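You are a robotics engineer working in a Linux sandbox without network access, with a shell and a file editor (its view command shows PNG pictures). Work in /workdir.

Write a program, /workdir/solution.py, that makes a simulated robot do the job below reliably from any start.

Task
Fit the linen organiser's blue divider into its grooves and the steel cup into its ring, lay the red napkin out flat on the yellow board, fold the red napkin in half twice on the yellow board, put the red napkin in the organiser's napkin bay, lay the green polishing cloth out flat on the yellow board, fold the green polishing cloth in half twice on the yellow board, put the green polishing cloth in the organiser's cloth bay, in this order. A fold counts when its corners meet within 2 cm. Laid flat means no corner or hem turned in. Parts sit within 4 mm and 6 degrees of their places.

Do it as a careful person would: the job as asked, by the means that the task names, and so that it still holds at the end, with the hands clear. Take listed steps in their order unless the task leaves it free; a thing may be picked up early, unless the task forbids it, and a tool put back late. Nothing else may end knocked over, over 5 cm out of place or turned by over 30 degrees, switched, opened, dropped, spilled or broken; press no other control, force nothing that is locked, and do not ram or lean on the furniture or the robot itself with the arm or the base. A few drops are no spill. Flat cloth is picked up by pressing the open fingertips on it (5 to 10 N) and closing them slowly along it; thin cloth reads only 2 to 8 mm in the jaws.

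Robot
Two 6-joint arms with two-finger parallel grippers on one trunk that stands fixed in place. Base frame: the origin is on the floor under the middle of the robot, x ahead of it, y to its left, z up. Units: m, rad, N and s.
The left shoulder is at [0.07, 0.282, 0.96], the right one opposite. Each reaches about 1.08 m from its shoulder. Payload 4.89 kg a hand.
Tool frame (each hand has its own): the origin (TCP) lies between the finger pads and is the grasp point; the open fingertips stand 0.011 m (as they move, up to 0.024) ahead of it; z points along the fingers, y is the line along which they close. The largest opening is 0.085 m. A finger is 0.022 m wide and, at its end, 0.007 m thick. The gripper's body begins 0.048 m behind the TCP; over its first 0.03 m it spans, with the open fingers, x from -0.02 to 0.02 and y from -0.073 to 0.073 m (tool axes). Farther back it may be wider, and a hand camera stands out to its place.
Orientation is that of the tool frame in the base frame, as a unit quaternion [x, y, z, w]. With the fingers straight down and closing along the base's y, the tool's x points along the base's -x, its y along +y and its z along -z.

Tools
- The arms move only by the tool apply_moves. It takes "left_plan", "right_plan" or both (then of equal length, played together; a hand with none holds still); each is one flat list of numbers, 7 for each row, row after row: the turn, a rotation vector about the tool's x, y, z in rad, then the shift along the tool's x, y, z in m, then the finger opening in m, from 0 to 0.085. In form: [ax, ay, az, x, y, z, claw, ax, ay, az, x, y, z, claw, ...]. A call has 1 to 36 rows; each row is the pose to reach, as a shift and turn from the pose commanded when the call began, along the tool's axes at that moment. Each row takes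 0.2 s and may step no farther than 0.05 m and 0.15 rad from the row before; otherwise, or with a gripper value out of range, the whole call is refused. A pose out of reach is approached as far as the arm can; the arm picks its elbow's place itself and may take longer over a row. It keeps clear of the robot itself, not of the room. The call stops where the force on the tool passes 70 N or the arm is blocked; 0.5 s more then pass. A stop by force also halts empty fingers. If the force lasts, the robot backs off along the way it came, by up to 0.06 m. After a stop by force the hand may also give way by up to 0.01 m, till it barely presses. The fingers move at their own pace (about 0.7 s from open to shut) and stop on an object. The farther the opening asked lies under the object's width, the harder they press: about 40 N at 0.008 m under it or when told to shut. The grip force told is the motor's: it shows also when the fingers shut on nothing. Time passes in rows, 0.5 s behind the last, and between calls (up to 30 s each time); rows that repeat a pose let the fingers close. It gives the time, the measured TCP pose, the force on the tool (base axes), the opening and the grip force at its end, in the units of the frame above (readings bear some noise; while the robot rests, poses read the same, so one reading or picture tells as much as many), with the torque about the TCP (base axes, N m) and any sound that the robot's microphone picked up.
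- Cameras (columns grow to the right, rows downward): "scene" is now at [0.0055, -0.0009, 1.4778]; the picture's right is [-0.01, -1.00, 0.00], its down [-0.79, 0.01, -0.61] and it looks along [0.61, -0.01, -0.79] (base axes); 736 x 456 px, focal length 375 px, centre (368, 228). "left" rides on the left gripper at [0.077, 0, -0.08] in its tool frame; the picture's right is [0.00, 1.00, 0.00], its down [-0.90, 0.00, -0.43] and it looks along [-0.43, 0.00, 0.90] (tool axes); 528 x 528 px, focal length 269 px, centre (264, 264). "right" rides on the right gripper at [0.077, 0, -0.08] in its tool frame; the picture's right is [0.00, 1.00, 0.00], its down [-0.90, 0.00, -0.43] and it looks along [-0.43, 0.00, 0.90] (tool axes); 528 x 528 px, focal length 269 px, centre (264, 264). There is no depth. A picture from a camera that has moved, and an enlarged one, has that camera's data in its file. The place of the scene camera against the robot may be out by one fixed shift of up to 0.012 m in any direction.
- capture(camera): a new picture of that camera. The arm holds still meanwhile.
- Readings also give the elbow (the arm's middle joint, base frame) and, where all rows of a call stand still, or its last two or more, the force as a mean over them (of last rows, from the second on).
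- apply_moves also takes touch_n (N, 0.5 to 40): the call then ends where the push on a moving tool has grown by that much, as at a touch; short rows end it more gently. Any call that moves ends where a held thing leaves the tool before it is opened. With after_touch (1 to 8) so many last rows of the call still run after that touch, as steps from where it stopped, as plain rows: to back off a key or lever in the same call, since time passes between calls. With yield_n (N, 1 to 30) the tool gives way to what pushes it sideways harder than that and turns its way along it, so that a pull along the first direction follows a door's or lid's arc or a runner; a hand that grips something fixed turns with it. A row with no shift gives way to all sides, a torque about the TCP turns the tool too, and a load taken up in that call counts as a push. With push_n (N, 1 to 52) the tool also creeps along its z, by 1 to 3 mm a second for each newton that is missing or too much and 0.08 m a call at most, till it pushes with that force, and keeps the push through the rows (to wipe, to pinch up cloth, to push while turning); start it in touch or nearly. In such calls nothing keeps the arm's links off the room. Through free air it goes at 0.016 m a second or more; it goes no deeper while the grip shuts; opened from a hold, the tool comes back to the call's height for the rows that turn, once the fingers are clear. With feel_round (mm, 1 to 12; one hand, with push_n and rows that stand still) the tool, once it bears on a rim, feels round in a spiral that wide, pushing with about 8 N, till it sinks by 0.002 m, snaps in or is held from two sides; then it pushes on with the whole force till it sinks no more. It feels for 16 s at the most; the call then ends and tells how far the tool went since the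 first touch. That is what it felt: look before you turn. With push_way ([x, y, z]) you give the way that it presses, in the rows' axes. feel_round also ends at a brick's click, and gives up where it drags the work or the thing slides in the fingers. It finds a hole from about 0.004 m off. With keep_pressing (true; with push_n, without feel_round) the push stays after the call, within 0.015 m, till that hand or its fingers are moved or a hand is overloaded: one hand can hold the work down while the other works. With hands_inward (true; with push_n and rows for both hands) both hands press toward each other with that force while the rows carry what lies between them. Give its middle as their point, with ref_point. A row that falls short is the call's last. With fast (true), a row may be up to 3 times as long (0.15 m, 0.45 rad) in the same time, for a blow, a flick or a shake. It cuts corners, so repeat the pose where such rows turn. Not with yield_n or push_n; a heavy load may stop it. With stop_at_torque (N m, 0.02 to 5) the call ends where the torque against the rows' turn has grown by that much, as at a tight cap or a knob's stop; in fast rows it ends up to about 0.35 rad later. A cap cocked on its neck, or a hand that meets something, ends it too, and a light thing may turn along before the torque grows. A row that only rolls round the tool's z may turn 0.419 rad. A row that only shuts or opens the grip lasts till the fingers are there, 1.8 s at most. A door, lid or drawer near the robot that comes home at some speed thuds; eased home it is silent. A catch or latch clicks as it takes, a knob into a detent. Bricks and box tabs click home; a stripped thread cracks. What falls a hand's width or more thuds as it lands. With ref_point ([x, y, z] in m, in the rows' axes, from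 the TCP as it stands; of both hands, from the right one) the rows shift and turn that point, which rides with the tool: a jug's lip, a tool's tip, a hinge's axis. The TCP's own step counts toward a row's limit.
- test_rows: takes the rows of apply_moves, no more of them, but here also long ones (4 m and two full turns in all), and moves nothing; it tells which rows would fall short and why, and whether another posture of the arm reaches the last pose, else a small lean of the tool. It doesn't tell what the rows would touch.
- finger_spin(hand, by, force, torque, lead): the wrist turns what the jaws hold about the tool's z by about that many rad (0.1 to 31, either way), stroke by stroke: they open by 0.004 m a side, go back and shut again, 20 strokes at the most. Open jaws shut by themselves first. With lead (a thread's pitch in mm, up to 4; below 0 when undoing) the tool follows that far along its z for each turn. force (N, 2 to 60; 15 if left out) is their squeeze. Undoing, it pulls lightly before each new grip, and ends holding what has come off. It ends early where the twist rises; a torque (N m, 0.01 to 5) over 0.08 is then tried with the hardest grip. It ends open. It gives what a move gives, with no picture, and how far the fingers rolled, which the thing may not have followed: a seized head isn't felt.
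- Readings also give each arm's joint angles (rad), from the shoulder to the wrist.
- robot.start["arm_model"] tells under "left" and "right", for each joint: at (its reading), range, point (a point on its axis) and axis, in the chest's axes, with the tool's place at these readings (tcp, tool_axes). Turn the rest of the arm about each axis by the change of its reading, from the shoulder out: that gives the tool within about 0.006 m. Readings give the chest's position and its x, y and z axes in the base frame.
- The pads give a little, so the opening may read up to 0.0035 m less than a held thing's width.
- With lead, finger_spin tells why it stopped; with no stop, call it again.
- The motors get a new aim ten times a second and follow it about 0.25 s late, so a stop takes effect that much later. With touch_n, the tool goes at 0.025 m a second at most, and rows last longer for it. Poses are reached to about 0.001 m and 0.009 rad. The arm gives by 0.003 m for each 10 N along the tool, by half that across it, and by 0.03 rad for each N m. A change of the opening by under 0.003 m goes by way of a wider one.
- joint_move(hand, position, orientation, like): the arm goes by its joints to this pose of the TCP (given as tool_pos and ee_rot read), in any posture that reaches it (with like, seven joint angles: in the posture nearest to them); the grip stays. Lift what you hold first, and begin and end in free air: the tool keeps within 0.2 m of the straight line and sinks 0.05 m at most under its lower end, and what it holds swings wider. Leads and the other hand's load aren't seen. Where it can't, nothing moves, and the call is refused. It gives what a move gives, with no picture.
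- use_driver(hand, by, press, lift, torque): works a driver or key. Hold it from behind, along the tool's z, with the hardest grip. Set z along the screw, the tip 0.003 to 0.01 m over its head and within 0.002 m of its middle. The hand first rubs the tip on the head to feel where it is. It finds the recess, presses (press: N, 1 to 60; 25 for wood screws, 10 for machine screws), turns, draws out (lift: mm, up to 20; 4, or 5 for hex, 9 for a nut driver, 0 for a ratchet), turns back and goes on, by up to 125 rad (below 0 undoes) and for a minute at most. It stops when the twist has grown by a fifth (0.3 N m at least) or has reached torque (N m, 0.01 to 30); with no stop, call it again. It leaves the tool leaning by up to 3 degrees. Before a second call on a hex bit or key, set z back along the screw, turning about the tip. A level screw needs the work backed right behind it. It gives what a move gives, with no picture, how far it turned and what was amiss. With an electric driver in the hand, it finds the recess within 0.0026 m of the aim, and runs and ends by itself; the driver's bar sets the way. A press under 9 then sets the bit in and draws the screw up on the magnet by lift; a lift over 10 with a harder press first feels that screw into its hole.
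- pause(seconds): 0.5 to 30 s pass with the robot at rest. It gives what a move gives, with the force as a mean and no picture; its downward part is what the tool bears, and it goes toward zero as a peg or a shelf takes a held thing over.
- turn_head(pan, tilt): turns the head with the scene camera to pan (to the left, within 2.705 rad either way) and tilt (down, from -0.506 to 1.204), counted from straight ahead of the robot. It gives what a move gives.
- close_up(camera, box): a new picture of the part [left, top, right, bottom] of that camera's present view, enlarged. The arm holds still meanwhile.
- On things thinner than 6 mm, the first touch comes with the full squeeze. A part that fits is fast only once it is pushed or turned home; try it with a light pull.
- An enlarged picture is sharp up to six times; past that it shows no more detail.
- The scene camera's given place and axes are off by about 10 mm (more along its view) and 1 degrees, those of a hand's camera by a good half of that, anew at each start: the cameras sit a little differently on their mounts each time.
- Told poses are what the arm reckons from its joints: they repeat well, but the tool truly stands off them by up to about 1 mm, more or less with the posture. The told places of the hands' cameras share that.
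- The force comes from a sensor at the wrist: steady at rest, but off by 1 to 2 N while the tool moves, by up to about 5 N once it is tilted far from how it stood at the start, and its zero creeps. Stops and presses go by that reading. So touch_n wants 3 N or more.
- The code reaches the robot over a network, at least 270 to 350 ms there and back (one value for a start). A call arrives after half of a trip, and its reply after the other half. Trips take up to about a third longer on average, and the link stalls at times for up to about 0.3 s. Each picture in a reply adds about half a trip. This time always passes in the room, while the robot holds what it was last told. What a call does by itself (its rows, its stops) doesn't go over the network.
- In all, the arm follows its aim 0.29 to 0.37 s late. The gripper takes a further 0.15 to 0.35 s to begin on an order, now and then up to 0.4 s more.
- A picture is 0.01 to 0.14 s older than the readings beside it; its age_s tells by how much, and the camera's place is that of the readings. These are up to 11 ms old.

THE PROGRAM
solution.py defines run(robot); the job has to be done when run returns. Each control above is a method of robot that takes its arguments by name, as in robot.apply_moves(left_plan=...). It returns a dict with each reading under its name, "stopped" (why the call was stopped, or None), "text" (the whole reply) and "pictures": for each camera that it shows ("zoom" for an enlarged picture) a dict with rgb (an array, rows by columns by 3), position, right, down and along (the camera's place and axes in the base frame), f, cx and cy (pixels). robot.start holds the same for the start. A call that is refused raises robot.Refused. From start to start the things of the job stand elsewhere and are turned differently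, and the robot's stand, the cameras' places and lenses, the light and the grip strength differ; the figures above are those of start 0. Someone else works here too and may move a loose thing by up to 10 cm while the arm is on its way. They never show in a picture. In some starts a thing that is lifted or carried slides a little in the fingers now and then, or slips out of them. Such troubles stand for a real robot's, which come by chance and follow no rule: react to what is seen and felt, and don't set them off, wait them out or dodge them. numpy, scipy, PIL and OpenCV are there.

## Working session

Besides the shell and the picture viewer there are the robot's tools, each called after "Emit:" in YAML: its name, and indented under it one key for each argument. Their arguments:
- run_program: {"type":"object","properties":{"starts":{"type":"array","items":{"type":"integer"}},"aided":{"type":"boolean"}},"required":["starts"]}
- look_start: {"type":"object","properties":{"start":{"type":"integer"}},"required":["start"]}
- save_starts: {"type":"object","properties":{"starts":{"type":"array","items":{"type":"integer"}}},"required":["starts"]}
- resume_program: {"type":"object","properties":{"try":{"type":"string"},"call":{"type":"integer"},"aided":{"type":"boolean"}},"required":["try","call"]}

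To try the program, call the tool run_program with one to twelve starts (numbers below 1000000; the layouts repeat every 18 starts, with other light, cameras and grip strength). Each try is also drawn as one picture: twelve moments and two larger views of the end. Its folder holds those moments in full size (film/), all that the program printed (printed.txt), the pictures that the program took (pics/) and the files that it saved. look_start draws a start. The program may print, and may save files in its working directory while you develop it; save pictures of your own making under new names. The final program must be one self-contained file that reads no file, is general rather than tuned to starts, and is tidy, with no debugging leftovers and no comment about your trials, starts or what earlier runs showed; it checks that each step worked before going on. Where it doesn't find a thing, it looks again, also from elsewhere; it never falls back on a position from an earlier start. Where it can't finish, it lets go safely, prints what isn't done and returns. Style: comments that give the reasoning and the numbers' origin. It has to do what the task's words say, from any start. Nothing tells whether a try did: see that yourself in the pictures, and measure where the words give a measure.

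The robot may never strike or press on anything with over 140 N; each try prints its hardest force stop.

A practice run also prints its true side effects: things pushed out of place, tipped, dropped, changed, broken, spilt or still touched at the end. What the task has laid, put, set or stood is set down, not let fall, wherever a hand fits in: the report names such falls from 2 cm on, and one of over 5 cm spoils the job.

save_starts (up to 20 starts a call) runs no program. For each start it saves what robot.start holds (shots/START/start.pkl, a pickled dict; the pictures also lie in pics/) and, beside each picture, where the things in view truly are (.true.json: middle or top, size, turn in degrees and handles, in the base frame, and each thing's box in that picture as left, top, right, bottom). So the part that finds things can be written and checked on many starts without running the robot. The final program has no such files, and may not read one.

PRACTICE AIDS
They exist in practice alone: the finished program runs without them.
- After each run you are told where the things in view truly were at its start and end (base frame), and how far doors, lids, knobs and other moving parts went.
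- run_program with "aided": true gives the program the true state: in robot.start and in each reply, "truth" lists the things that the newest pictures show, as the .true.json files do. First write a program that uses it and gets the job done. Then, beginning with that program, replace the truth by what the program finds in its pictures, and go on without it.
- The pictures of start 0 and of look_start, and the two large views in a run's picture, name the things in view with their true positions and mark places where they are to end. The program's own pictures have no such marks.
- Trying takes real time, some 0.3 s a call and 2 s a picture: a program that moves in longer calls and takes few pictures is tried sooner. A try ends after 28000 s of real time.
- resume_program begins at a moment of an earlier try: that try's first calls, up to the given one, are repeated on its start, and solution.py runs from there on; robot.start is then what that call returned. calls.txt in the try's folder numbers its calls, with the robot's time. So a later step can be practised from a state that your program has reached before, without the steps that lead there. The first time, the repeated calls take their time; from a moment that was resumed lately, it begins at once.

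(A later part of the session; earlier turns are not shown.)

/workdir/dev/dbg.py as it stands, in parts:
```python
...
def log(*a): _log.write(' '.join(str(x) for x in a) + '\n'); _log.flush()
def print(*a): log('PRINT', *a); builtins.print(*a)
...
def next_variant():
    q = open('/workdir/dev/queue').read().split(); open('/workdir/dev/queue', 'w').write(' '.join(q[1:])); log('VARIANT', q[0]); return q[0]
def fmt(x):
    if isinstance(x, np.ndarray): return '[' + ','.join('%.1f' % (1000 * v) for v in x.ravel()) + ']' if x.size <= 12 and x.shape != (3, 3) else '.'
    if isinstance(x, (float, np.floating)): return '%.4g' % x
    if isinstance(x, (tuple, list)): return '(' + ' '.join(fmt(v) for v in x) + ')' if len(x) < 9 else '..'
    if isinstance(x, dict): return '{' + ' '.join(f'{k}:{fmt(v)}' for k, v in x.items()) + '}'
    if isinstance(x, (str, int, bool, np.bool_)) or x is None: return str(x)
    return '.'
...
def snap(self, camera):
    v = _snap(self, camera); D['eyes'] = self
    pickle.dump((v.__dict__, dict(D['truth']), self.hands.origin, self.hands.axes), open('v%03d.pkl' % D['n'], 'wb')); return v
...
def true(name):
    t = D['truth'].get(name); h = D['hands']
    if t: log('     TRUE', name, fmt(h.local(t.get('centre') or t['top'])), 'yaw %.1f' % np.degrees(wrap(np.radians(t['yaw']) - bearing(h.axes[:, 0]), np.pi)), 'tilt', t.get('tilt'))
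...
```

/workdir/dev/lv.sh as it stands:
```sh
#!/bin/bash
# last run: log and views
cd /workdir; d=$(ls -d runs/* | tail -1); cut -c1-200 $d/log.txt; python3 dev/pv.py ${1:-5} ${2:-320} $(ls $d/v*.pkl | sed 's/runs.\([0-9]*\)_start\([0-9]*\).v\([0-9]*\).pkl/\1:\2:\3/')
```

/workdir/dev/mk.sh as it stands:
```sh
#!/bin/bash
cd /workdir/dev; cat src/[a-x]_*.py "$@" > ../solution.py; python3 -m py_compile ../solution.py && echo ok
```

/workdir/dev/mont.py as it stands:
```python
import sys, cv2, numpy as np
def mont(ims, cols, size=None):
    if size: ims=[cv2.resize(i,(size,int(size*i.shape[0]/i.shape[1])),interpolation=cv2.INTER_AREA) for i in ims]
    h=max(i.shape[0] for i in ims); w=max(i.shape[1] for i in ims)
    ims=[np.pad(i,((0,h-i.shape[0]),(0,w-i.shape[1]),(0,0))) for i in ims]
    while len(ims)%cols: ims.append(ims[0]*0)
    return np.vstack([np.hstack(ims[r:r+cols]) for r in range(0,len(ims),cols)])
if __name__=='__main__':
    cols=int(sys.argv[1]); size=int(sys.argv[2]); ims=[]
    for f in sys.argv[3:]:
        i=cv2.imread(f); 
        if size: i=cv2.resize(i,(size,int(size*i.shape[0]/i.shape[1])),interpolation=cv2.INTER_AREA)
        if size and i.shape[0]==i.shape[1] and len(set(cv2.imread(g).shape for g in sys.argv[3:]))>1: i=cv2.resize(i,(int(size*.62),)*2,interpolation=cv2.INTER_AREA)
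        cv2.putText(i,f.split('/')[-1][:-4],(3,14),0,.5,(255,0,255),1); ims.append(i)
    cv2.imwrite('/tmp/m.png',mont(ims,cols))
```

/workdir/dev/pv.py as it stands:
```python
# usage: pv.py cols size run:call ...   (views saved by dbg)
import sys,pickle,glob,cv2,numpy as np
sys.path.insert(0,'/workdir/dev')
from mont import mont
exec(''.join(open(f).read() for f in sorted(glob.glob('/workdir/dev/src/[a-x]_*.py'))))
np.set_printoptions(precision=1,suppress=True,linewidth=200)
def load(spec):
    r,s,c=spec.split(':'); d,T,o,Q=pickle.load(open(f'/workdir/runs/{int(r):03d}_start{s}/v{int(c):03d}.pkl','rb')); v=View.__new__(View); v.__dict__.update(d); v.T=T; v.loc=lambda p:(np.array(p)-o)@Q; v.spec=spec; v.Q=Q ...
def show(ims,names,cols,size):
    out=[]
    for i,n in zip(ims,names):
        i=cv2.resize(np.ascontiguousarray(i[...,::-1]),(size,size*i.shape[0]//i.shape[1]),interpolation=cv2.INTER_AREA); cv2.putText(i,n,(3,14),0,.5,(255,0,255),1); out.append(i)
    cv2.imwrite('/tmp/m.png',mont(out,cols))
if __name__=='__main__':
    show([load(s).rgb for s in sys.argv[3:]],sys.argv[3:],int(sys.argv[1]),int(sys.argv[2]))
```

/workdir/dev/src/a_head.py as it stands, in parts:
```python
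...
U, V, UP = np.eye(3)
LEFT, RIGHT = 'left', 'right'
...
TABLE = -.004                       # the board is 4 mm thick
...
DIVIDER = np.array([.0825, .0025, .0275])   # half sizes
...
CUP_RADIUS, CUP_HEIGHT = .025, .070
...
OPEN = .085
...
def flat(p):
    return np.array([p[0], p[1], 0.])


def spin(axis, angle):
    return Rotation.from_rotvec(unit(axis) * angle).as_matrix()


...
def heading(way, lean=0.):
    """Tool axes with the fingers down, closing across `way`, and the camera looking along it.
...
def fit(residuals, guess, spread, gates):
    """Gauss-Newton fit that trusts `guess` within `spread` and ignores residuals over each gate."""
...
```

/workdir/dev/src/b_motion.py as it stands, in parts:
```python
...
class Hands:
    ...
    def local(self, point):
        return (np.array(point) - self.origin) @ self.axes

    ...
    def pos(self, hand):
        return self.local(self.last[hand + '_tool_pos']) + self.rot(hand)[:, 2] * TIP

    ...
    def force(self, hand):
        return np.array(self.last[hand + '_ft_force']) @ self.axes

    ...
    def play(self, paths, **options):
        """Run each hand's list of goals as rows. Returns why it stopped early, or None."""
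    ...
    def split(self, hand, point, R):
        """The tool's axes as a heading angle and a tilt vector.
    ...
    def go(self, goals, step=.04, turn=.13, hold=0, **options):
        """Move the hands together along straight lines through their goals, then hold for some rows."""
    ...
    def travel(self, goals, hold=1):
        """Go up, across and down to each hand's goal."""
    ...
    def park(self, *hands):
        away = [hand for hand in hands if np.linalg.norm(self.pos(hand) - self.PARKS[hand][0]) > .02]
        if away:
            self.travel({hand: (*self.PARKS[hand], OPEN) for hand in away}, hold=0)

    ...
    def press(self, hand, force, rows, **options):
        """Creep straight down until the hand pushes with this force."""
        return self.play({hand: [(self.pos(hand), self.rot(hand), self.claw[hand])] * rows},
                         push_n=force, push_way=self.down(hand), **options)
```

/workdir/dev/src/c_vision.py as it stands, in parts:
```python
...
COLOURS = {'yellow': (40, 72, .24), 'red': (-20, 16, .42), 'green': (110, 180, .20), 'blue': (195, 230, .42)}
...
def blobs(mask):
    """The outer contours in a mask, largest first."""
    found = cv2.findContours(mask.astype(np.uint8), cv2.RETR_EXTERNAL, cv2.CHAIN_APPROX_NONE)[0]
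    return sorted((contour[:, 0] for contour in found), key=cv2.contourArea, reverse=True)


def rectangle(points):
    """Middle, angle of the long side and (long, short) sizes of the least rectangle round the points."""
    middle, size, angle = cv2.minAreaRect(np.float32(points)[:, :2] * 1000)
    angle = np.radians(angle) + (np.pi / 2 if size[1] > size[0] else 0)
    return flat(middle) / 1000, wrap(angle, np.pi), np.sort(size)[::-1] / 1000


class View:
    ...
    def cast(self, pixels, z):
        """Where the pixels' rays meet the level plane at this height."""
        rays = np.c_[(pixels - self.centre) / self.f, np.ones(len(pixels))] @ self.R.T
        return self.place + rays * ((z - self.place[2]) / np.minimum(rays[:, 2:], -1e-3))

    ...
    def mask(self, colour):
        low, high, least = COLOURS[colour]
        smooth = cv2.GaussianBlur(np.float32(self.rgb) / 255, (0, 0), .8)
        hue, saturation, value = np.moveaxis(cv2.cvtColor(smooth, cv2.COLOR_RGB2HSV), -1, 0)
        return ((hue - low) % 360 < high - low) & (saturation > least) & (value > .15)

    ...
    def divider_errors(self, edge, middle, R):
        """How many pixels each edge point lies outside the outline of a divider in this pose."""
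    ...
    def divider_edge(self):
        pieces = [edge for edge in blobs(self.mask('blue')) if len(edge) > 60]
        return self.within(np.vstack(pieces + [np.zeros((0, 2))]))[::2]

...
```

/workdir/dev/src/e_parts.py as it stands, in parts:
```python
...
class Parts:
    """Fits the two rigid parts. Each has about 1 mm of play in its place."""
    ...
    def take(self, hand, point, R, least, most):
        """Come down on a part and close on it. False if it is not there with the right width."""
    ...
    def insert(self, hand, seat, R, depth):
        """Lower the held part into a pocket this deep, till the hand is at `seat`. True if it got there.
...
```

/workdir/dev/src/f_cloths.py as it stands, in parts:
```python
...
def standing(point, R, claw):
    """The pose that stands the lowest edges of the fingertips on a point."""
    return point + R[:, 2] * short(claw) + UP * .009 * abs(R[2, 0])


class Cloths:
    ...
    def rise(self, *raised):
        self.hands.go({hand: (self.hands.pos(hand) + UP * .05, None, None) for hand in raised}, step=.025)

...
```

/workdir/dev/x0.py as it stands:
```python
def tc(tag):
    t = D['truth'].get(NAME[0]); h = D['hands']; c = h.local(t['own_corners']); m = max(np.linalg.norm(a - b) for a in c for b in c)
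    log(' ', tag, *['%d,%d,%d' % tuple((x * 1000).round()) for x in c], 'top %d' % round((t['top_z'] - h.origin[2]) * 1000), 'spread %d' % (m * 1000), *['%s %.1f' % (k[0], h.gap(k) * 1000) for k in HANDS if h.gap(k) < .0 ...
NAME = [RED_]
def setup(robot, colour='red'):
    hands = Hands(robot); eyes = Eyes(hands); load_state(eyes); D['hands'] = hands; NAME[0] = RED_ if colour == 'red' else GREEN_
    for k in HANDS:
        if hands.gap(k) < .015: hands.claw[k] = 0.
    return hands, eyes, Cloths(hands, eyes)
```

View /tmp/m.png

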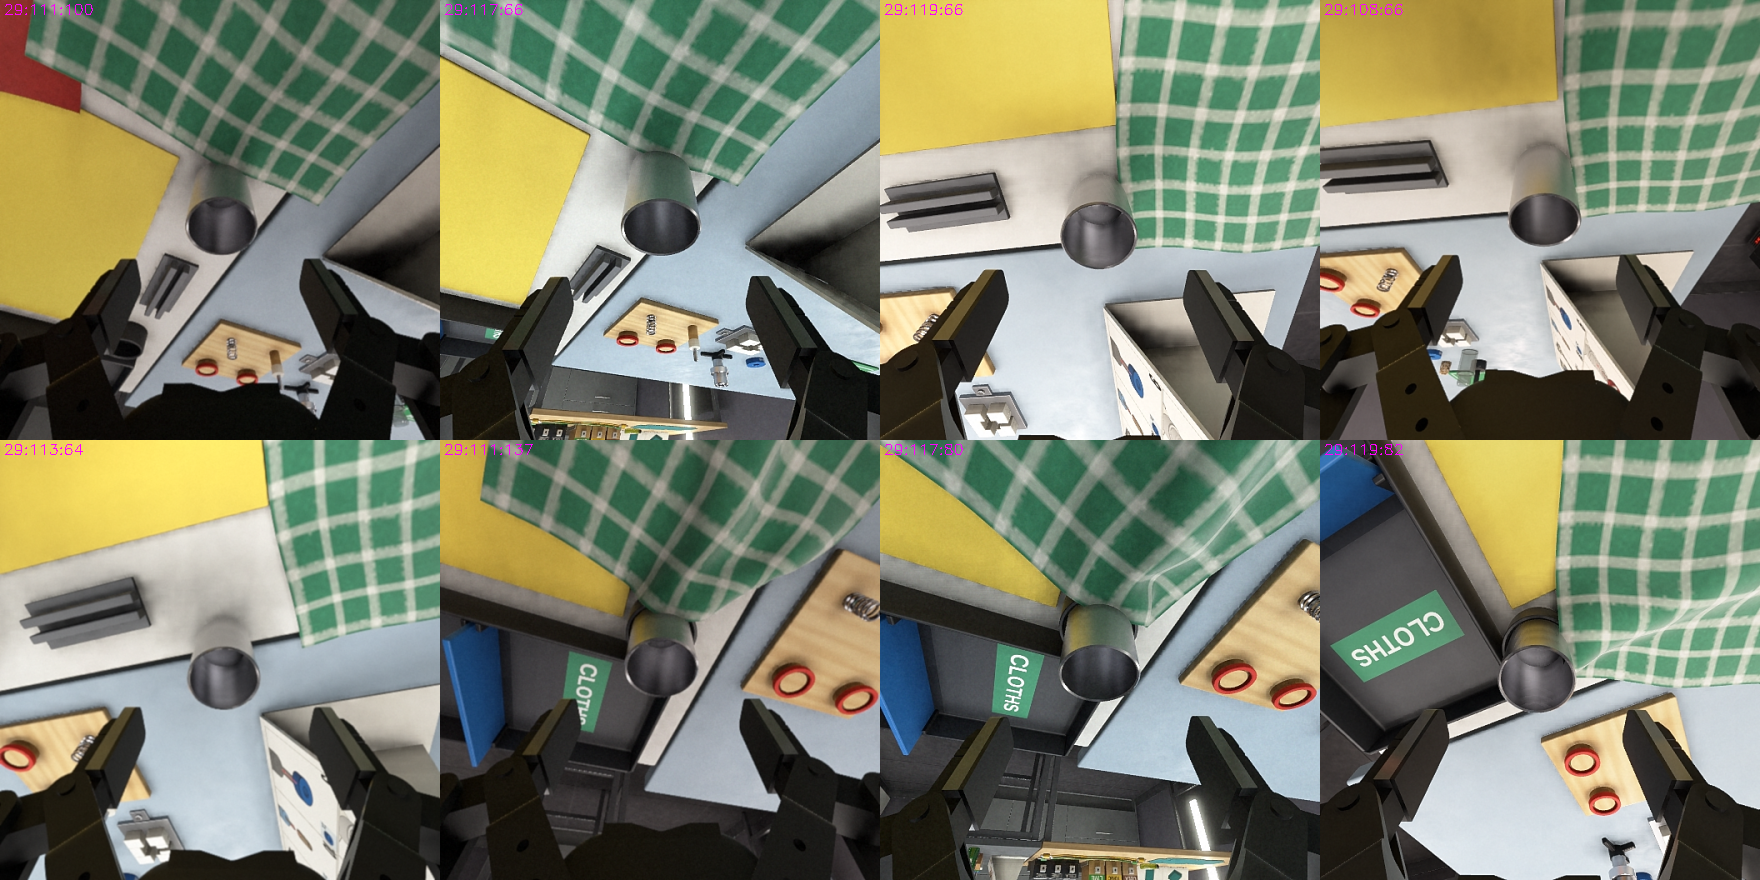

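```bash
cd /workdir; for r in 027 028; do cut -c1-220 runs/${r}_start116/log.txt; cat runs/${r}_start116/printed.txt | tail -5; awk '/^def run/,0' runs/${r}_start116/solution.py; done; python3 dev/pv.py 4 400 27:116:6 27:116:10 27:116:14 27:116:16 28:116:6 28:116:10 28:116:12 28:116:14
```

```text
True
     c5 TEXT left hand out of reach, approached as far as the arm can: row 2 (row 2: joint 3 at its end (1 is at the shoulder); short by 0.01 m and 0.0 rad)
     TRUE  gre -416,21,-19 -162,14,-2 -150,274,-3 -404,276,-28 top 3 open 1.0 | 01,23: 254 255 03,12: 255 260 02,13: 367 357
     TRUE  gre -415,22,-19 -160,14,-2 -151,274,11 -402,276,-28 top 20 open 1.0 | 01,23: 255 255 03,12: 254 260 02,13: 366 357
     TRUE straw cup [-186.9,186.7,29.1] yaw -1.2 tilt 103
     TRUE  gre -416,24,-17 -160,13,-2 -145,274,0 -399,279,-26 top 11 open 1.0 | 01,23: 257 255 03,12: 256 261 02,13: 369 358
[-0.9, -0.7, 4.7]
     c11 TEXT the left forearm leant on something, up to 99 N
     c11 TEXT hardest press of base, trunk or arm so far: 76 N
     c11 TEXT stops so far: 1
     c11 TEXT stopped in row 6 (left hand): the arm was blocked (forearm on something outside); the commanded pose is now the measured one
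     TRUE  gre -411,27,-11 -153,15,1 -137,274,-3 -395,285,-17 top 10 open 1.0 | 01,23: 258 258 03,12: 258 259 02,13: 369 362
[-1.3, -1.0, 6.4]
     c13 TEXT the left forearm leant on something, up to 117 N
     c13 TEXT hardest press of base, trunk or arm so far: 92 N
     c13 TEXT stops so far: 2
     c13 TEXT stopped in row 3 (left hand): the arm was blocked (forearm on something outside); the commanded pose is now the measured one
     TRUE  gre -411,29,-11 -153,18,1 -137,274,-3 -395,285,-18 top 11 open 1.0 | 01,23: 259 258 03,12: 257 257 02,13: 368 361
[-1.8, -2.3, 9.3]
     c15 TEXT left hand out of reach, approached as far as the arm can: row 14 (row 14: joint 3 at its end (1 is at the shoulder); short by 0.009 m and 0.157 rad)
     c15 TEXT the left forearm leant on something, up to 97 N
     c15 TEXT hardest press of base, trunk or arm so far: 92 N
     c15 TEXT stops so far: 2
     TRUE  gre -380,40,-2 -119,27,1 -91,266,-3 -349,300,-3 top 29 open 1.0 | 01,23: 261 260 03,12: 261 241 02,13: 367 356
     TRUE straw cup [-97.1,188.6,56.1] yaw 0.8 tilt 6
def run(robot):
    hands = Hands(robot); eyes = Eyes(hands); load_state(eyes); parts = Parts(hands, eyes)
    try:
        place = np.array([-.1437, .188, 0]); point = place + UP * (TABLE + CUP_HEIGHT - .026); R = heading(-U, .6)
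        hands.travel({LEFT: (point + UP * .055, R, OPEN)}); log(parts.take(LEFT, point, R, .044, .054))
        hands.go({LEFT: (point + UP * .003 + U * .02, None, None)}, step=.01, hold=2); eyes.snap(LEFT); tcloth(GREEN_)
        pivot = place - U * .005 + UP * TABLE; p = hands.pos(LEFT)
        poses = [(pivot + UP * (.022 * (a / 1.8) ** 3) + spin(-V, a) @ (p - pivot), spin(-V, a) @ R, 0.) for a in np.linspace(.1, 1.8, 18)]
        hands.play({LEFT: poses + poses[-1:]}); eyes.snap(LEFT); tcloth(GREEN_); true('straw cup')
        for i in range(3):
            hands.go({LEFT: (hands.pos(LEFT) + U * .04, None, None)}, step=.01, hold=2); eyes.snap(LEFT); tcloth(GREEN_); log(hands.last['left_ft_force'])
        hands.go({LEFT: (point + U * .05 + UP * .03, R, None)}, step=.01, hold=2); eyes.snap(LEFT); tcloth(GREEN_); true('straw cup')
    except Exception: log(traceback.format_exc())
True
     TRUE  gre -416,16,-28 -168,13,-2 -161,276,-3 -404,278,-34 top 4 open 1.0 | 01,23: 250 245 03,12: 262 262 02,13: 365 356
     TRUE  gre -416,16,-28 -168,15,-2 -166,272,18 -404,278,-34 top 31 open 0.97 | 01,23: 250 244 03,12: 262 258 02,13: 361 355
     TRUE straw cup [-200.3,187.4,50.1] yaw 2.8 tilt 80
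     TRUE  gre -416,16,-28 -168,15,-1 -163,271,16 -405,278,-33 top 36 open 0.97 | 01,23: 250 247 03,12: 263 257 02,13: 362 356
[-0.7, 0.2, 0.8]
     TRUE  gre -418,18,-23 -165,17,-2 -153,261,-2 -406,276,-26 top 41 open 0.97 | 01,23: 254 254 03,12: 259 244 02,13: 360 355
[-0.5, -0.1, 0.2]
     TRUE  gre -400,35,-1 -141,18,1 -112,260,-1 -369,297,-7 top 41 open 1.0 | 01,23: 260 260 03,12: 264 243 02,13: 366 361
[-0.8, 0.2, 0.2]
     TRUE  gre -370,44,-2 -110,17,1 -75,260,0 -332,304,-3 top 41 open 1.0 | 01,23: 261 260 03,12: 263 245 02,13: 366 362
[-1.0, -0.3, 0.5]
     TRUE  gre -293,53,-2 -34,41,1 3,229,17 -242,310,-3 top 81 open 0.9 | 01,23: 260 259 03,12: 262 192 02,13: 346 340
     TRUE straw cup [3.3,188.3,63.1] yaw 0.8 tilt 40
def run(robot):
    hands = Hands(robot); eyes = Eyes(hands); load_state(eyes); parts = Parts(hands, eyes)
    try:
        place = np.array([-.1437, .188, 0]); point = place + UP * (TABLE + CUP_HEIGHT - .026); R = heading(-U, .5)
        hands.travel({LEFT: (point + UP * .055, R, OPEN)}); log(parts.take(LEFT, point, R, .044, .054))
        hands.go({LEFT: (point + UP * .003, None, None)}, step=.01, hold=2); eyes.snap(LEFT); tcloth(GREEN_)
        pivot = place - U * .025 + UP * TABLE; p = hands.pos(LEFT)
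        poses = [(pivot + UP * (.022 * a / 1.4) + spin(-V, a) @ (p - pivot), spin(-V, a) @ R, 0.) for a in np.linspace(.1, 1.4, 14)]
        hands.play({LEFT: poses + poses[-1:]}); eyes.snap(LEFT); tcloth(GREEN_); true('straw cup')
        for i in range(4):
            hands.go({LEFT: (hands.pos(LEFT) + U * .035, None, None)}, step=.01, hold=2); eyes.snap(LEFT); tcloth(GREEN_); log(hands.last['left_ft_force'])
        hands.go({LEFT: (point + U * .14 + UP * .03, heading(-U, -.2), None)}, step=.01, hold=2); eyes.snap(LEFT); tcloth(GREEN_); true('straw cup')
    except Exception: log(traceback.format_exc())
```

View /tmp/m.png

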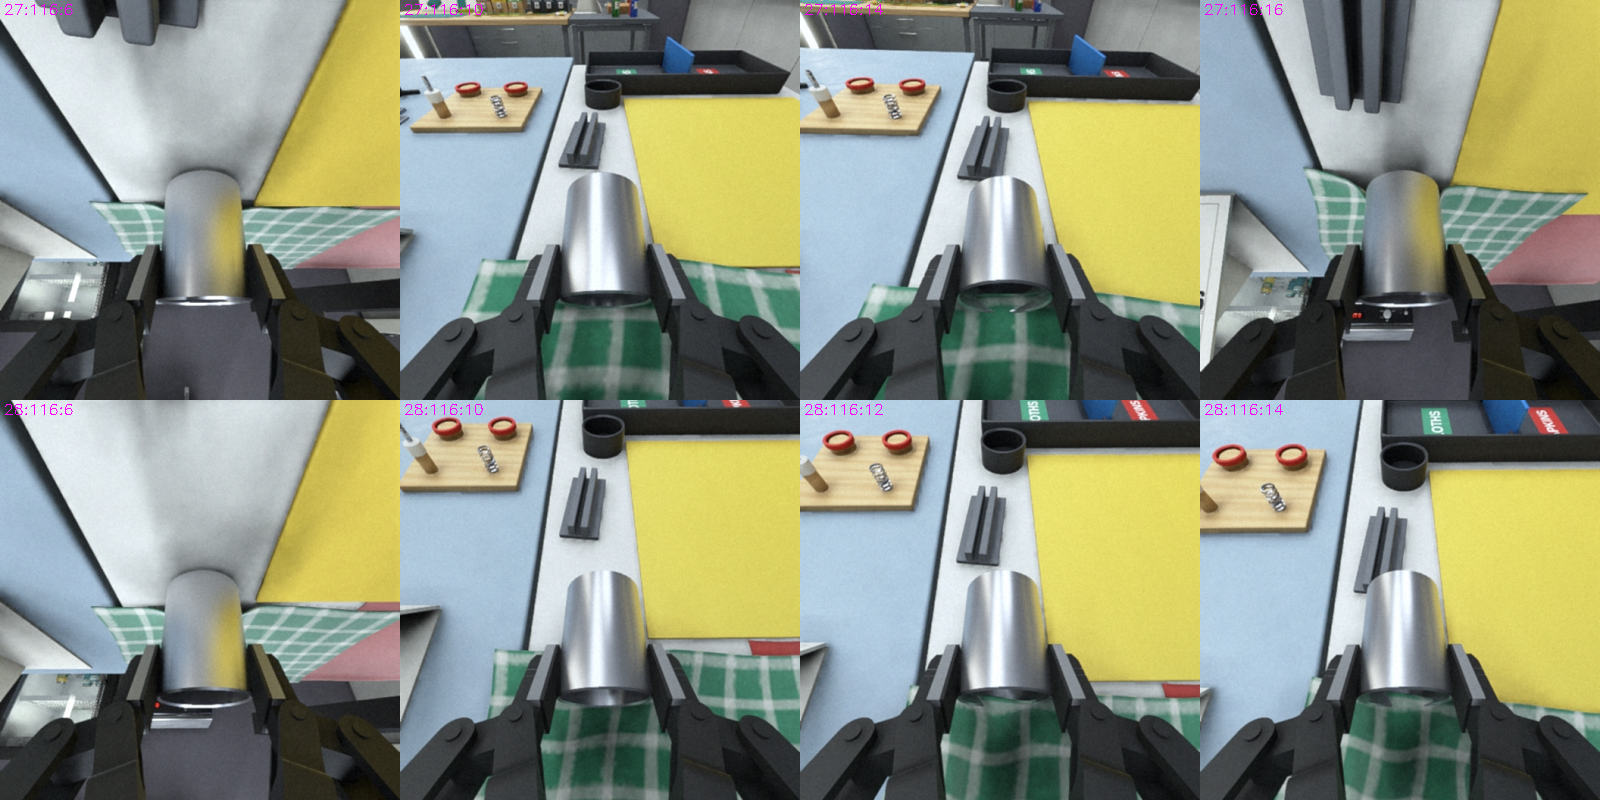

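```bash
cd /workdir/dev; cat > x6.py <<'EOF'
def run(robot):
    hands, eyes, cl = setup(robot, 'green'); parts = Parts(hands, eyes)
    try:
        du, dv, tilt = map(float, next_variant().split(','))
        eyes.snap(LEFT); place = flat(hands.local(D['truth']['straw cup']['centre'])); tc('start')
        hands.park(RIGHT)
        point = place + UP * (TABLE + CUP_HEIGHT - .026); R = heading(-U, .5)
        hands.travel({LEFT: (point + UP * .055, R, OPEN)}); log(parts.take(LEFT, point, R, .044, .054))
        pivot = place - U * .025 + UP * TABLE; p = hands.pos(LEFT) + UP * .003
        poses = [(pivot + UP * (.012 * a / tilt) + U * .04 * a / tilt + spin(-V, a) @ (p - pivot), spin(-V, a) @ R, 0.) for a in np.linspace(0, tilt, 15)]
        hands.play({LEFT: poses + poses[-1:]}); eyes.snap(LEFT); tc('tilted'); true('straw cup')
        spot = place + np.array([du, dv, TABLE]); RR = heading(V, .6)
        hands.travel({RIGHT: (spot + np.array([0, -.06, .1]), RR, .02)})
        hands.go({RIGHT: [(standing(spot, RR, .02) + UP * h, None, None) for h in (.02, .01, .003)]}, hold=1); hands.press(RIGHT, 8, 6); eyes.snap(RIGHT); log(hands.force(RIGHT), hands.force(LEFT))
        for i in range(4):
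            r = hands.go({LEFT: (hands.pos(LEFT) + U * .025, None, None)}, step=.005, hold=1, touch_n=6); eyes.snap(RIGHT); tc('pull'); log(r, fmt(hands.pos(LEFT)), hands.force(LEFT), hands.force(RIGHT))
            if r: break
        cl.rise(RIGHT); hands.park(RIGHT)
        hands.go({LEFT: (point + U * .08 + UP * .03, R, None)}, step=.01, hold=2); eyes.snap(LEFT); tc('end'); true('straw cup')
    except Exception: log(traceback.format_exc())
EOF
./mk.sh dbg.py x0.py x6.py; echo "-.06,-.11,1.4" > queue; grep -n "^9[6-9]\|^10[01]" ../runs/029_start111/calls.txt | cut -c1-120
```

```text
ok
96:96 228.5 s capture
97:97 230.6 s apply_moves
98:98 230.9 s capture
99:99 233.5 s apply_moves
100:100 233.8 s capture
101:101 235.4 s apply_moves
```

Emit:
resume_program:
  try: "029_start111"
  call: 98
  aided: true

```text
start 111: the program ran to its end; ended at 279 s after 23 calls; force stops 0; side effects: straw cup is still touched; picture: runs/037_start111/film.png
truly, at the start (base frame, m): divider middle [0.796, 0.122, 0.773], turned -44.0 degrees; straw cup middle [0.684, 0.228, 0.775], turned 147.0 degrees; red napkin middle [0.421, 0.115, 0.74], its own corners [[0.251, 0.095, 0.709], [0.443, -0.061, 0.74], [0.592, 0.143, 0.746], [0.39, 0.287, 0.74]], 100% lying open; yellow board top [0.651, -0.01, 0.744], turned -45.0 degrees; organiser's napkin bay top [0.799, -0.229, 0.745], turned -45.0 degrees; green polishing cloth middle [0.553, 0.311, 0.738], its own corners [[0.377, 0.292, 0.707], [0.549, 0.128, 0.742], [0.733, 0.314, 0.741], [0.562, 0.476, 0.703]], 98% lying open; organiser's cloth bay top [0.922, -0.106, 0.745], turned -45.0 degrees; measure leaflet middle [0.885, 0.529, 0.873], turned 45.0 degrees; linen organiser middle [0.84, -0.147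, 0.757], turned -45.0 degrees
truly, at the end (base frame, m): divider middle [0.861, -0.168, 0.772], turned -45.0 degrees; straw cup middle [0.741, 0.172, 0.804], turned 147.0 degrees; red napkin middle [0.421, 0.115, 0.74], its own corners [[0.251, 0.095, 0.709], [0.443, -0.061, 0.74], [0.592, 0.143, 0.746], [0.39, 0.287, 0.74]], 100% lying open; yellow board top [0.651, -0.01, 0.744], turned -45.0 degrees; organiser's napkin bay top [0.799, -0.229, 0.745], turned -45.0 degrees; green polishing cloth middle [0.579, 0.297, 0.741], its own corners [[0.392, 0.314, 0.732], [0.556, 0.121, 0.744], [0.758, 0.273, 0.741], [0.597, 0.474, 0.728]], 100% lying open; organiser's cloth bay top [0.922, -0.106, 0.745], turned -45.0 degrees; divider rest middle [0.803, 0.116, 0.75], turned -45.0 degrees; drying board middle [0.993, 0.166, 0.756], turned 45.0 degrees; linen organiser middle [0.84, -0.147, 0.757], turned -45.0 degrees; measure leaflet middle [0.885, 0.529, 0.873], turned 45.0 degrees; valve body middle [1.168, 0.258, 0.77], turned 57.0 degrees
```

```bash
cd /workdir; dev/lv.sh 4 400
```

```text
VARIANT -.06,-.11,1.4
  start -408,20,-37 -171,26,-2 -172,287,-3 -408,281,-41 top 3 spread 358
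True
  tilted -413,26,-24 -161,27,0 -155,284,-3 -402,277,-38 top 17 spread 365
     TRUE straw cup [-164.5,191.7,39.2] yaw 50.0 tilt 80
[ 0.4 -0.8  7.9] [ 1.7 -1.  -0.2]
  pull -413,26,-23 -161,27,0 -155,284,-1 -402,277,-38 top 21 spread 365
None [-148.8,191.7,40.8] [ 1.8 -0.4  0.2] [ 0.4 -0.6  7.8]
  pull -414,33,-19 -161,27,0 -146,282,-3 -396,286,-32 top 25 spread 366
None [-123.8,191.2,40.3] [ 1.3 -0.8 -0.2] [ 0.4 -1.   7.7]
  pull -413,46,-12 -161,27,0 -126,276,-3 -382,304,-16 top 6 spread 368
None [-98.6,192.2,41.1] [ 1.7 -0.4  0.5] [ 0.7 -1.3  7.7]
  pull -413,46,-12 -161,27,0 -126,276,-3 -382,304,-16 top 6 spread 368
None [-73.7,191.6,40.5] [ 1.1 -0.6  0.9] [ 0.5 -1.2  7.6]
  end -413,46,-12 -161,26,0 -126,276,-3 -382,304,-16 top 5 spread 368
     TRUE straw cup [-66.2,192.4,60.2] yaw 12.0 tilt 0
```

View /tmp/m.png

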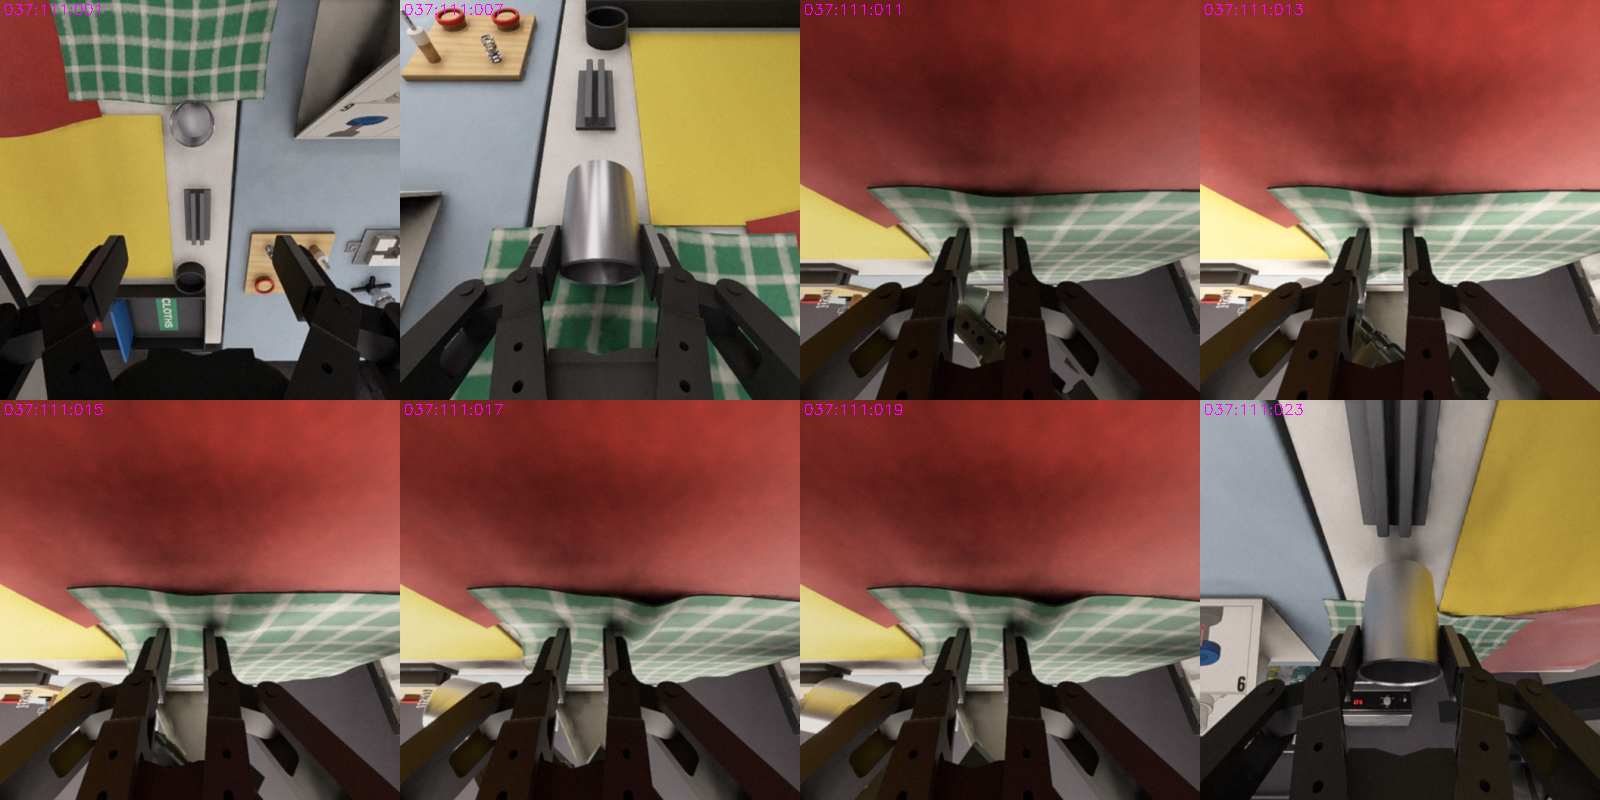

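```bash
cd /workdir; cat > /tmp/b.py <<'EOF'
import sys; sys.path.insert(0,'/workdir/dev')
from pv import *
specs='29:124:34 29:124:37 29:111:36 29:111:33 29:108:37 29:117:36 29:119:37 29:113:35'.split()
ims=[]
for s in specs:
    v=load(s); sm=cv2.GaussianBlur(np.float32(v.rgb)/255,(0,0),.8); h,sa,va=np.moveaxis(cv2.cvtColor(sm,cv2.COLOR_RGB2HSV),-1,0)
    m=(h>195)&(h<230)&(va>.15)
    print(s,np.histogram(sa[m],np.arange(.1,1.01,.05))[0]//100)
    im=v.rgb.copy(); im[v.mask('blue')]=(255,0,255); ims.append(im)
show([load(s).rgb for s in specs[:4]]+ims[:4],specs[:4]*2,4,380)
EOF
python3 /tmp/b.py
```

```text
29:124:34 [14  2  3  4  5  7  7  6  2  0  0  0  0  0  0  0  0  0]
29:124:37 [10  0  0  0  0  0  1  3 11  2  0  0  0  0  0  0  0  0]
29:111:36 [1 1 1 1 1 1 2 4 8 5 1 0 0 0 0 0 0 0]
29:111:33 [32  3  3  4  5  5  4  6  2  0  0  0  0  0  0  0  0  0]
29:108:37 [1 1 0 0 1 1 1 6 6 5 2 0 0 0 0 0 0 0]
29:117:36 [166 402   5   0   0   1   1   1   3  11  10   0   0   0   0   0   0   0]
29:119:37 [15  1  0  1  1  1  1  3  6  8  7  0  0  0  0  0  0  0]
29:113:35 [422   8   1   1   1   1   1   1   2   7  11   4   0   0   0   0   0   0]
```

View /tmp/m.png

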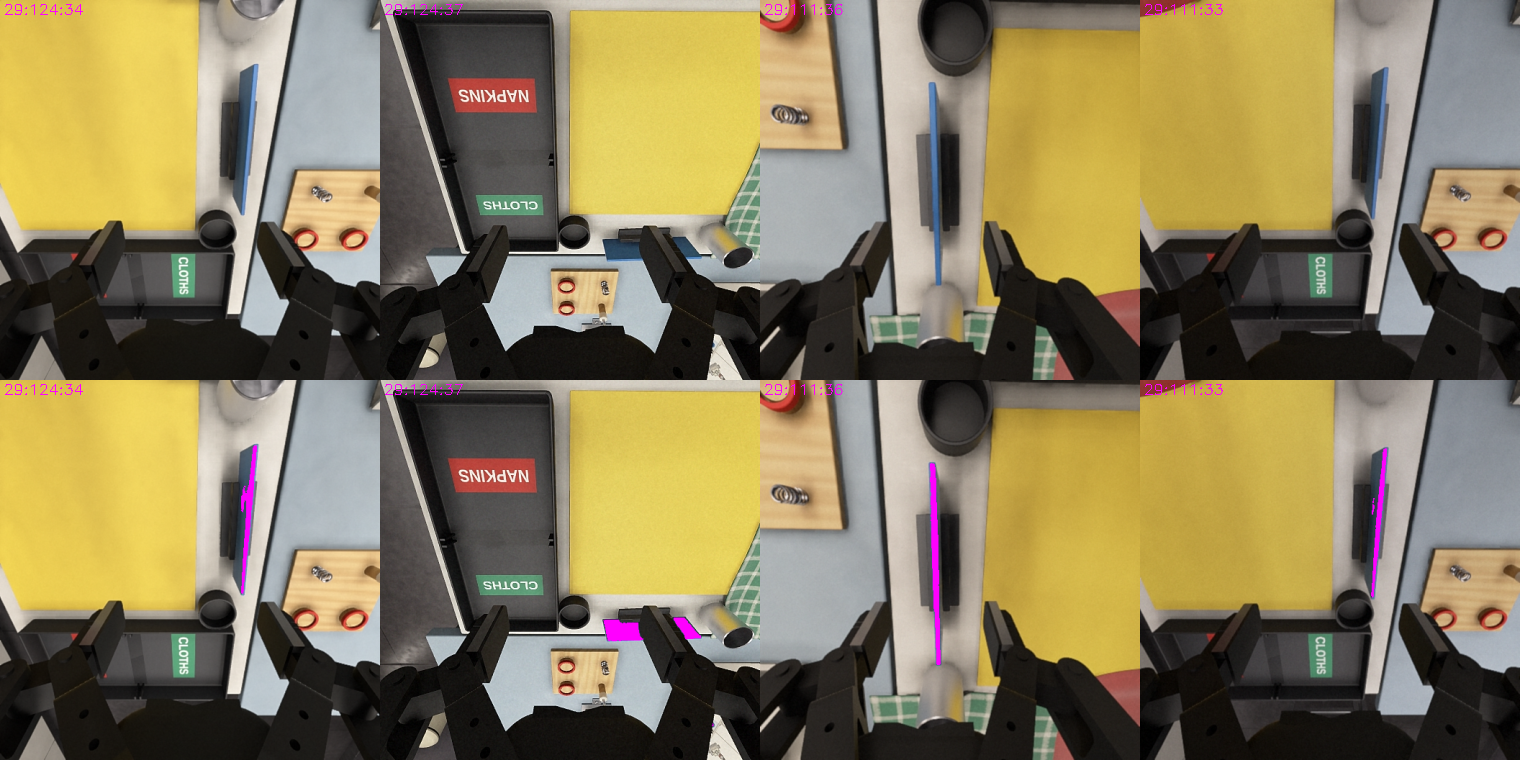

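```bash
cd /workdir; cat > /tmp/b.py <<'EOF'
import sys; sys.path.insert(0,'/workdir/dev')
from pv import *
def ud(self, foot):
    edge, best = self.divider_edge(), (0, None, 0)
    def errors(x): return self.divider_errors(edge, flat(x) + UP * (foot + DIVIDER[2]), spin(UP, x[2]))
    for piece in blobs(self.mask('blue'))[:3]:
        top = self.cast(piece, foot + 2 * DIVIDER[2]); middle, yaw, size = rectangle(top)
        if not .09 < size[0] < .22: continue
        away = spin(UP, yaw) @ V; away *= np.sign(away @ (middle - self.place))
        middle = middle + away * (size[1] / 2 - DIVIDER[1])
        pose = fit(errors, [*middle[:2], yaw], [.03, .03, .2], (30, 20, 12, 8, 5, 3, 3, 3))
        best = max(best, ((np.abs(errors(pose)) < 2).sum() * 2 / len(piece), pose, np.median(errors(pose))), key=lambda b: b[0])
    return best
for s in '29:124:34 29:124:37 29:111:36 29:111:42 29:111:33 29:111:72 29:111:87 29:108:34 29:108:37 29:108:52 29:117:34 29:117:36 29:117:52 29:119:34 29:119:37 29:119:52 29:113:32 29:113:35 29:113:50'.split():
    v=load(s); t=v.T['divider']; c=v.loc(t['centre']); out=s
    for th in (.42,.33,.25):
        COLOURS['blue']=(185,235,th); b=ud(v,.002)
        out+=' | %.2f %s %.1f'%(b[0], None if b[1] is None else np.round((b[1][:2]-c[:2])*1000,1), b[2])
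    print(out)
EOF
python3 /tmp/b.py
```

```text
29:124:34 | 0.44 [ 0.1 -2.7] -3.4 | 0.49 [ 2.4 -1.7] -3.7 | 0.51 [ 3.3 -1.2] -1.1
29:124:37 | 0.00 None 0.0 | 0.00 None 0.0 | 0.00 None 0.0
29:111:36 | 0.43 [-0.4 -0.3] -2.6 | 0.45 [-0.1  0.1] -2.6 | 0.54 [-0.1  0.1] -1.8
29:111:42 | 0.42 [-0.3 -0.2] -2.7 | 0.47 [-0.2 -0. ] -2.3 | 0.47 [0.1 0.2] -2.2
29:111:33 | 0.51 [-2.1 -2.5] -1.1 | 0.46 [ 0.3 -1.1] -4.3 | 0.50 [-0.  -0.7] -2.1
29:111:72 | 0.45 [-0.5  0.2] -2.1 | 0.45 [-0.  0.] -2.3 | 0.53 [-0.   0.4] -1.9
29:111:87 | 0.92 [-0.3  0.7] -0.5 | 0.96 [-0.1  0.8] -0.2 | 0.96 [0.1 0.9] -0.0
29:108:34 | 0.58 [ 1.7 -2.3] -0.8 | 0.52 [ 1.  -1.1] -0.9 | 0.46 [ 0.9 -0.5] -3.6
29:108:37 | 0.87 [-3.  -0.2] -0.5 | 0.98 [-2.4 -0. ] -0.3 | 0.99 [-2.5  0.1] -0.2
29:108:52 | 0.97 [3.3 0. ] 0.2 | 0.97 [-2.2  0.2] 0.4 | 0.97 [-2.2  0.2] 0.8
29:117:34 | 0.47 [ 4.1 -0.9] -3.2 | 0.54 [ 2.6 -0.4] -0.5 | 0.58 [2.1 0.1] -0.7
29:117:36 | 1.00 [-0.6  2.1] -0.3 | 1.00 [-0.9  2.1] 0.0 | 1.00 [-1.1  2.1] 0.3
29:117:52 | 0.99 [-0.   1.9] 0.5 | 0.99 [-0.  2.] 0.8 | 0.98 [-0.2  2. ] 1.2
29:119:34 | 0.55 [ 0.6 -2.4] -0.9 | 0.46 [ 0.1 -1.1] -3.6 | 0.63 [1.  0.1] -1.5
29:119:37 | 0.71 [ 0.1 -0.2] -1.4 | 0.82 [0.4 0. ] -0.8 | 0.95 [0.4 0.2] -0.8
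29:119:52 | 0.97 [0.9 0.5] -0.0 | 0.96 [0.9 0.5] 0.3 | 0.98 [0.9 0.6] 0.4
29:113:32 | 0.51 [ 0.9 -2.2] -5.0 | 0.50 [ 0.6 -1.6] -1.5 | 0.63 [ 1.2 -0.9] -1.2
29:113:35 | 0.98 [-0.   0.3] -0.1 | 1.00 [0.4 0.3] 0.5 | 0.97 [0.3 0.3] 0.5
29:113:50 | 0.94 [1.1 0.4] 0.7 | 0.89 [1.2 0.5] 1.1 | 0.81 [1.4 0.6] 1.3
```

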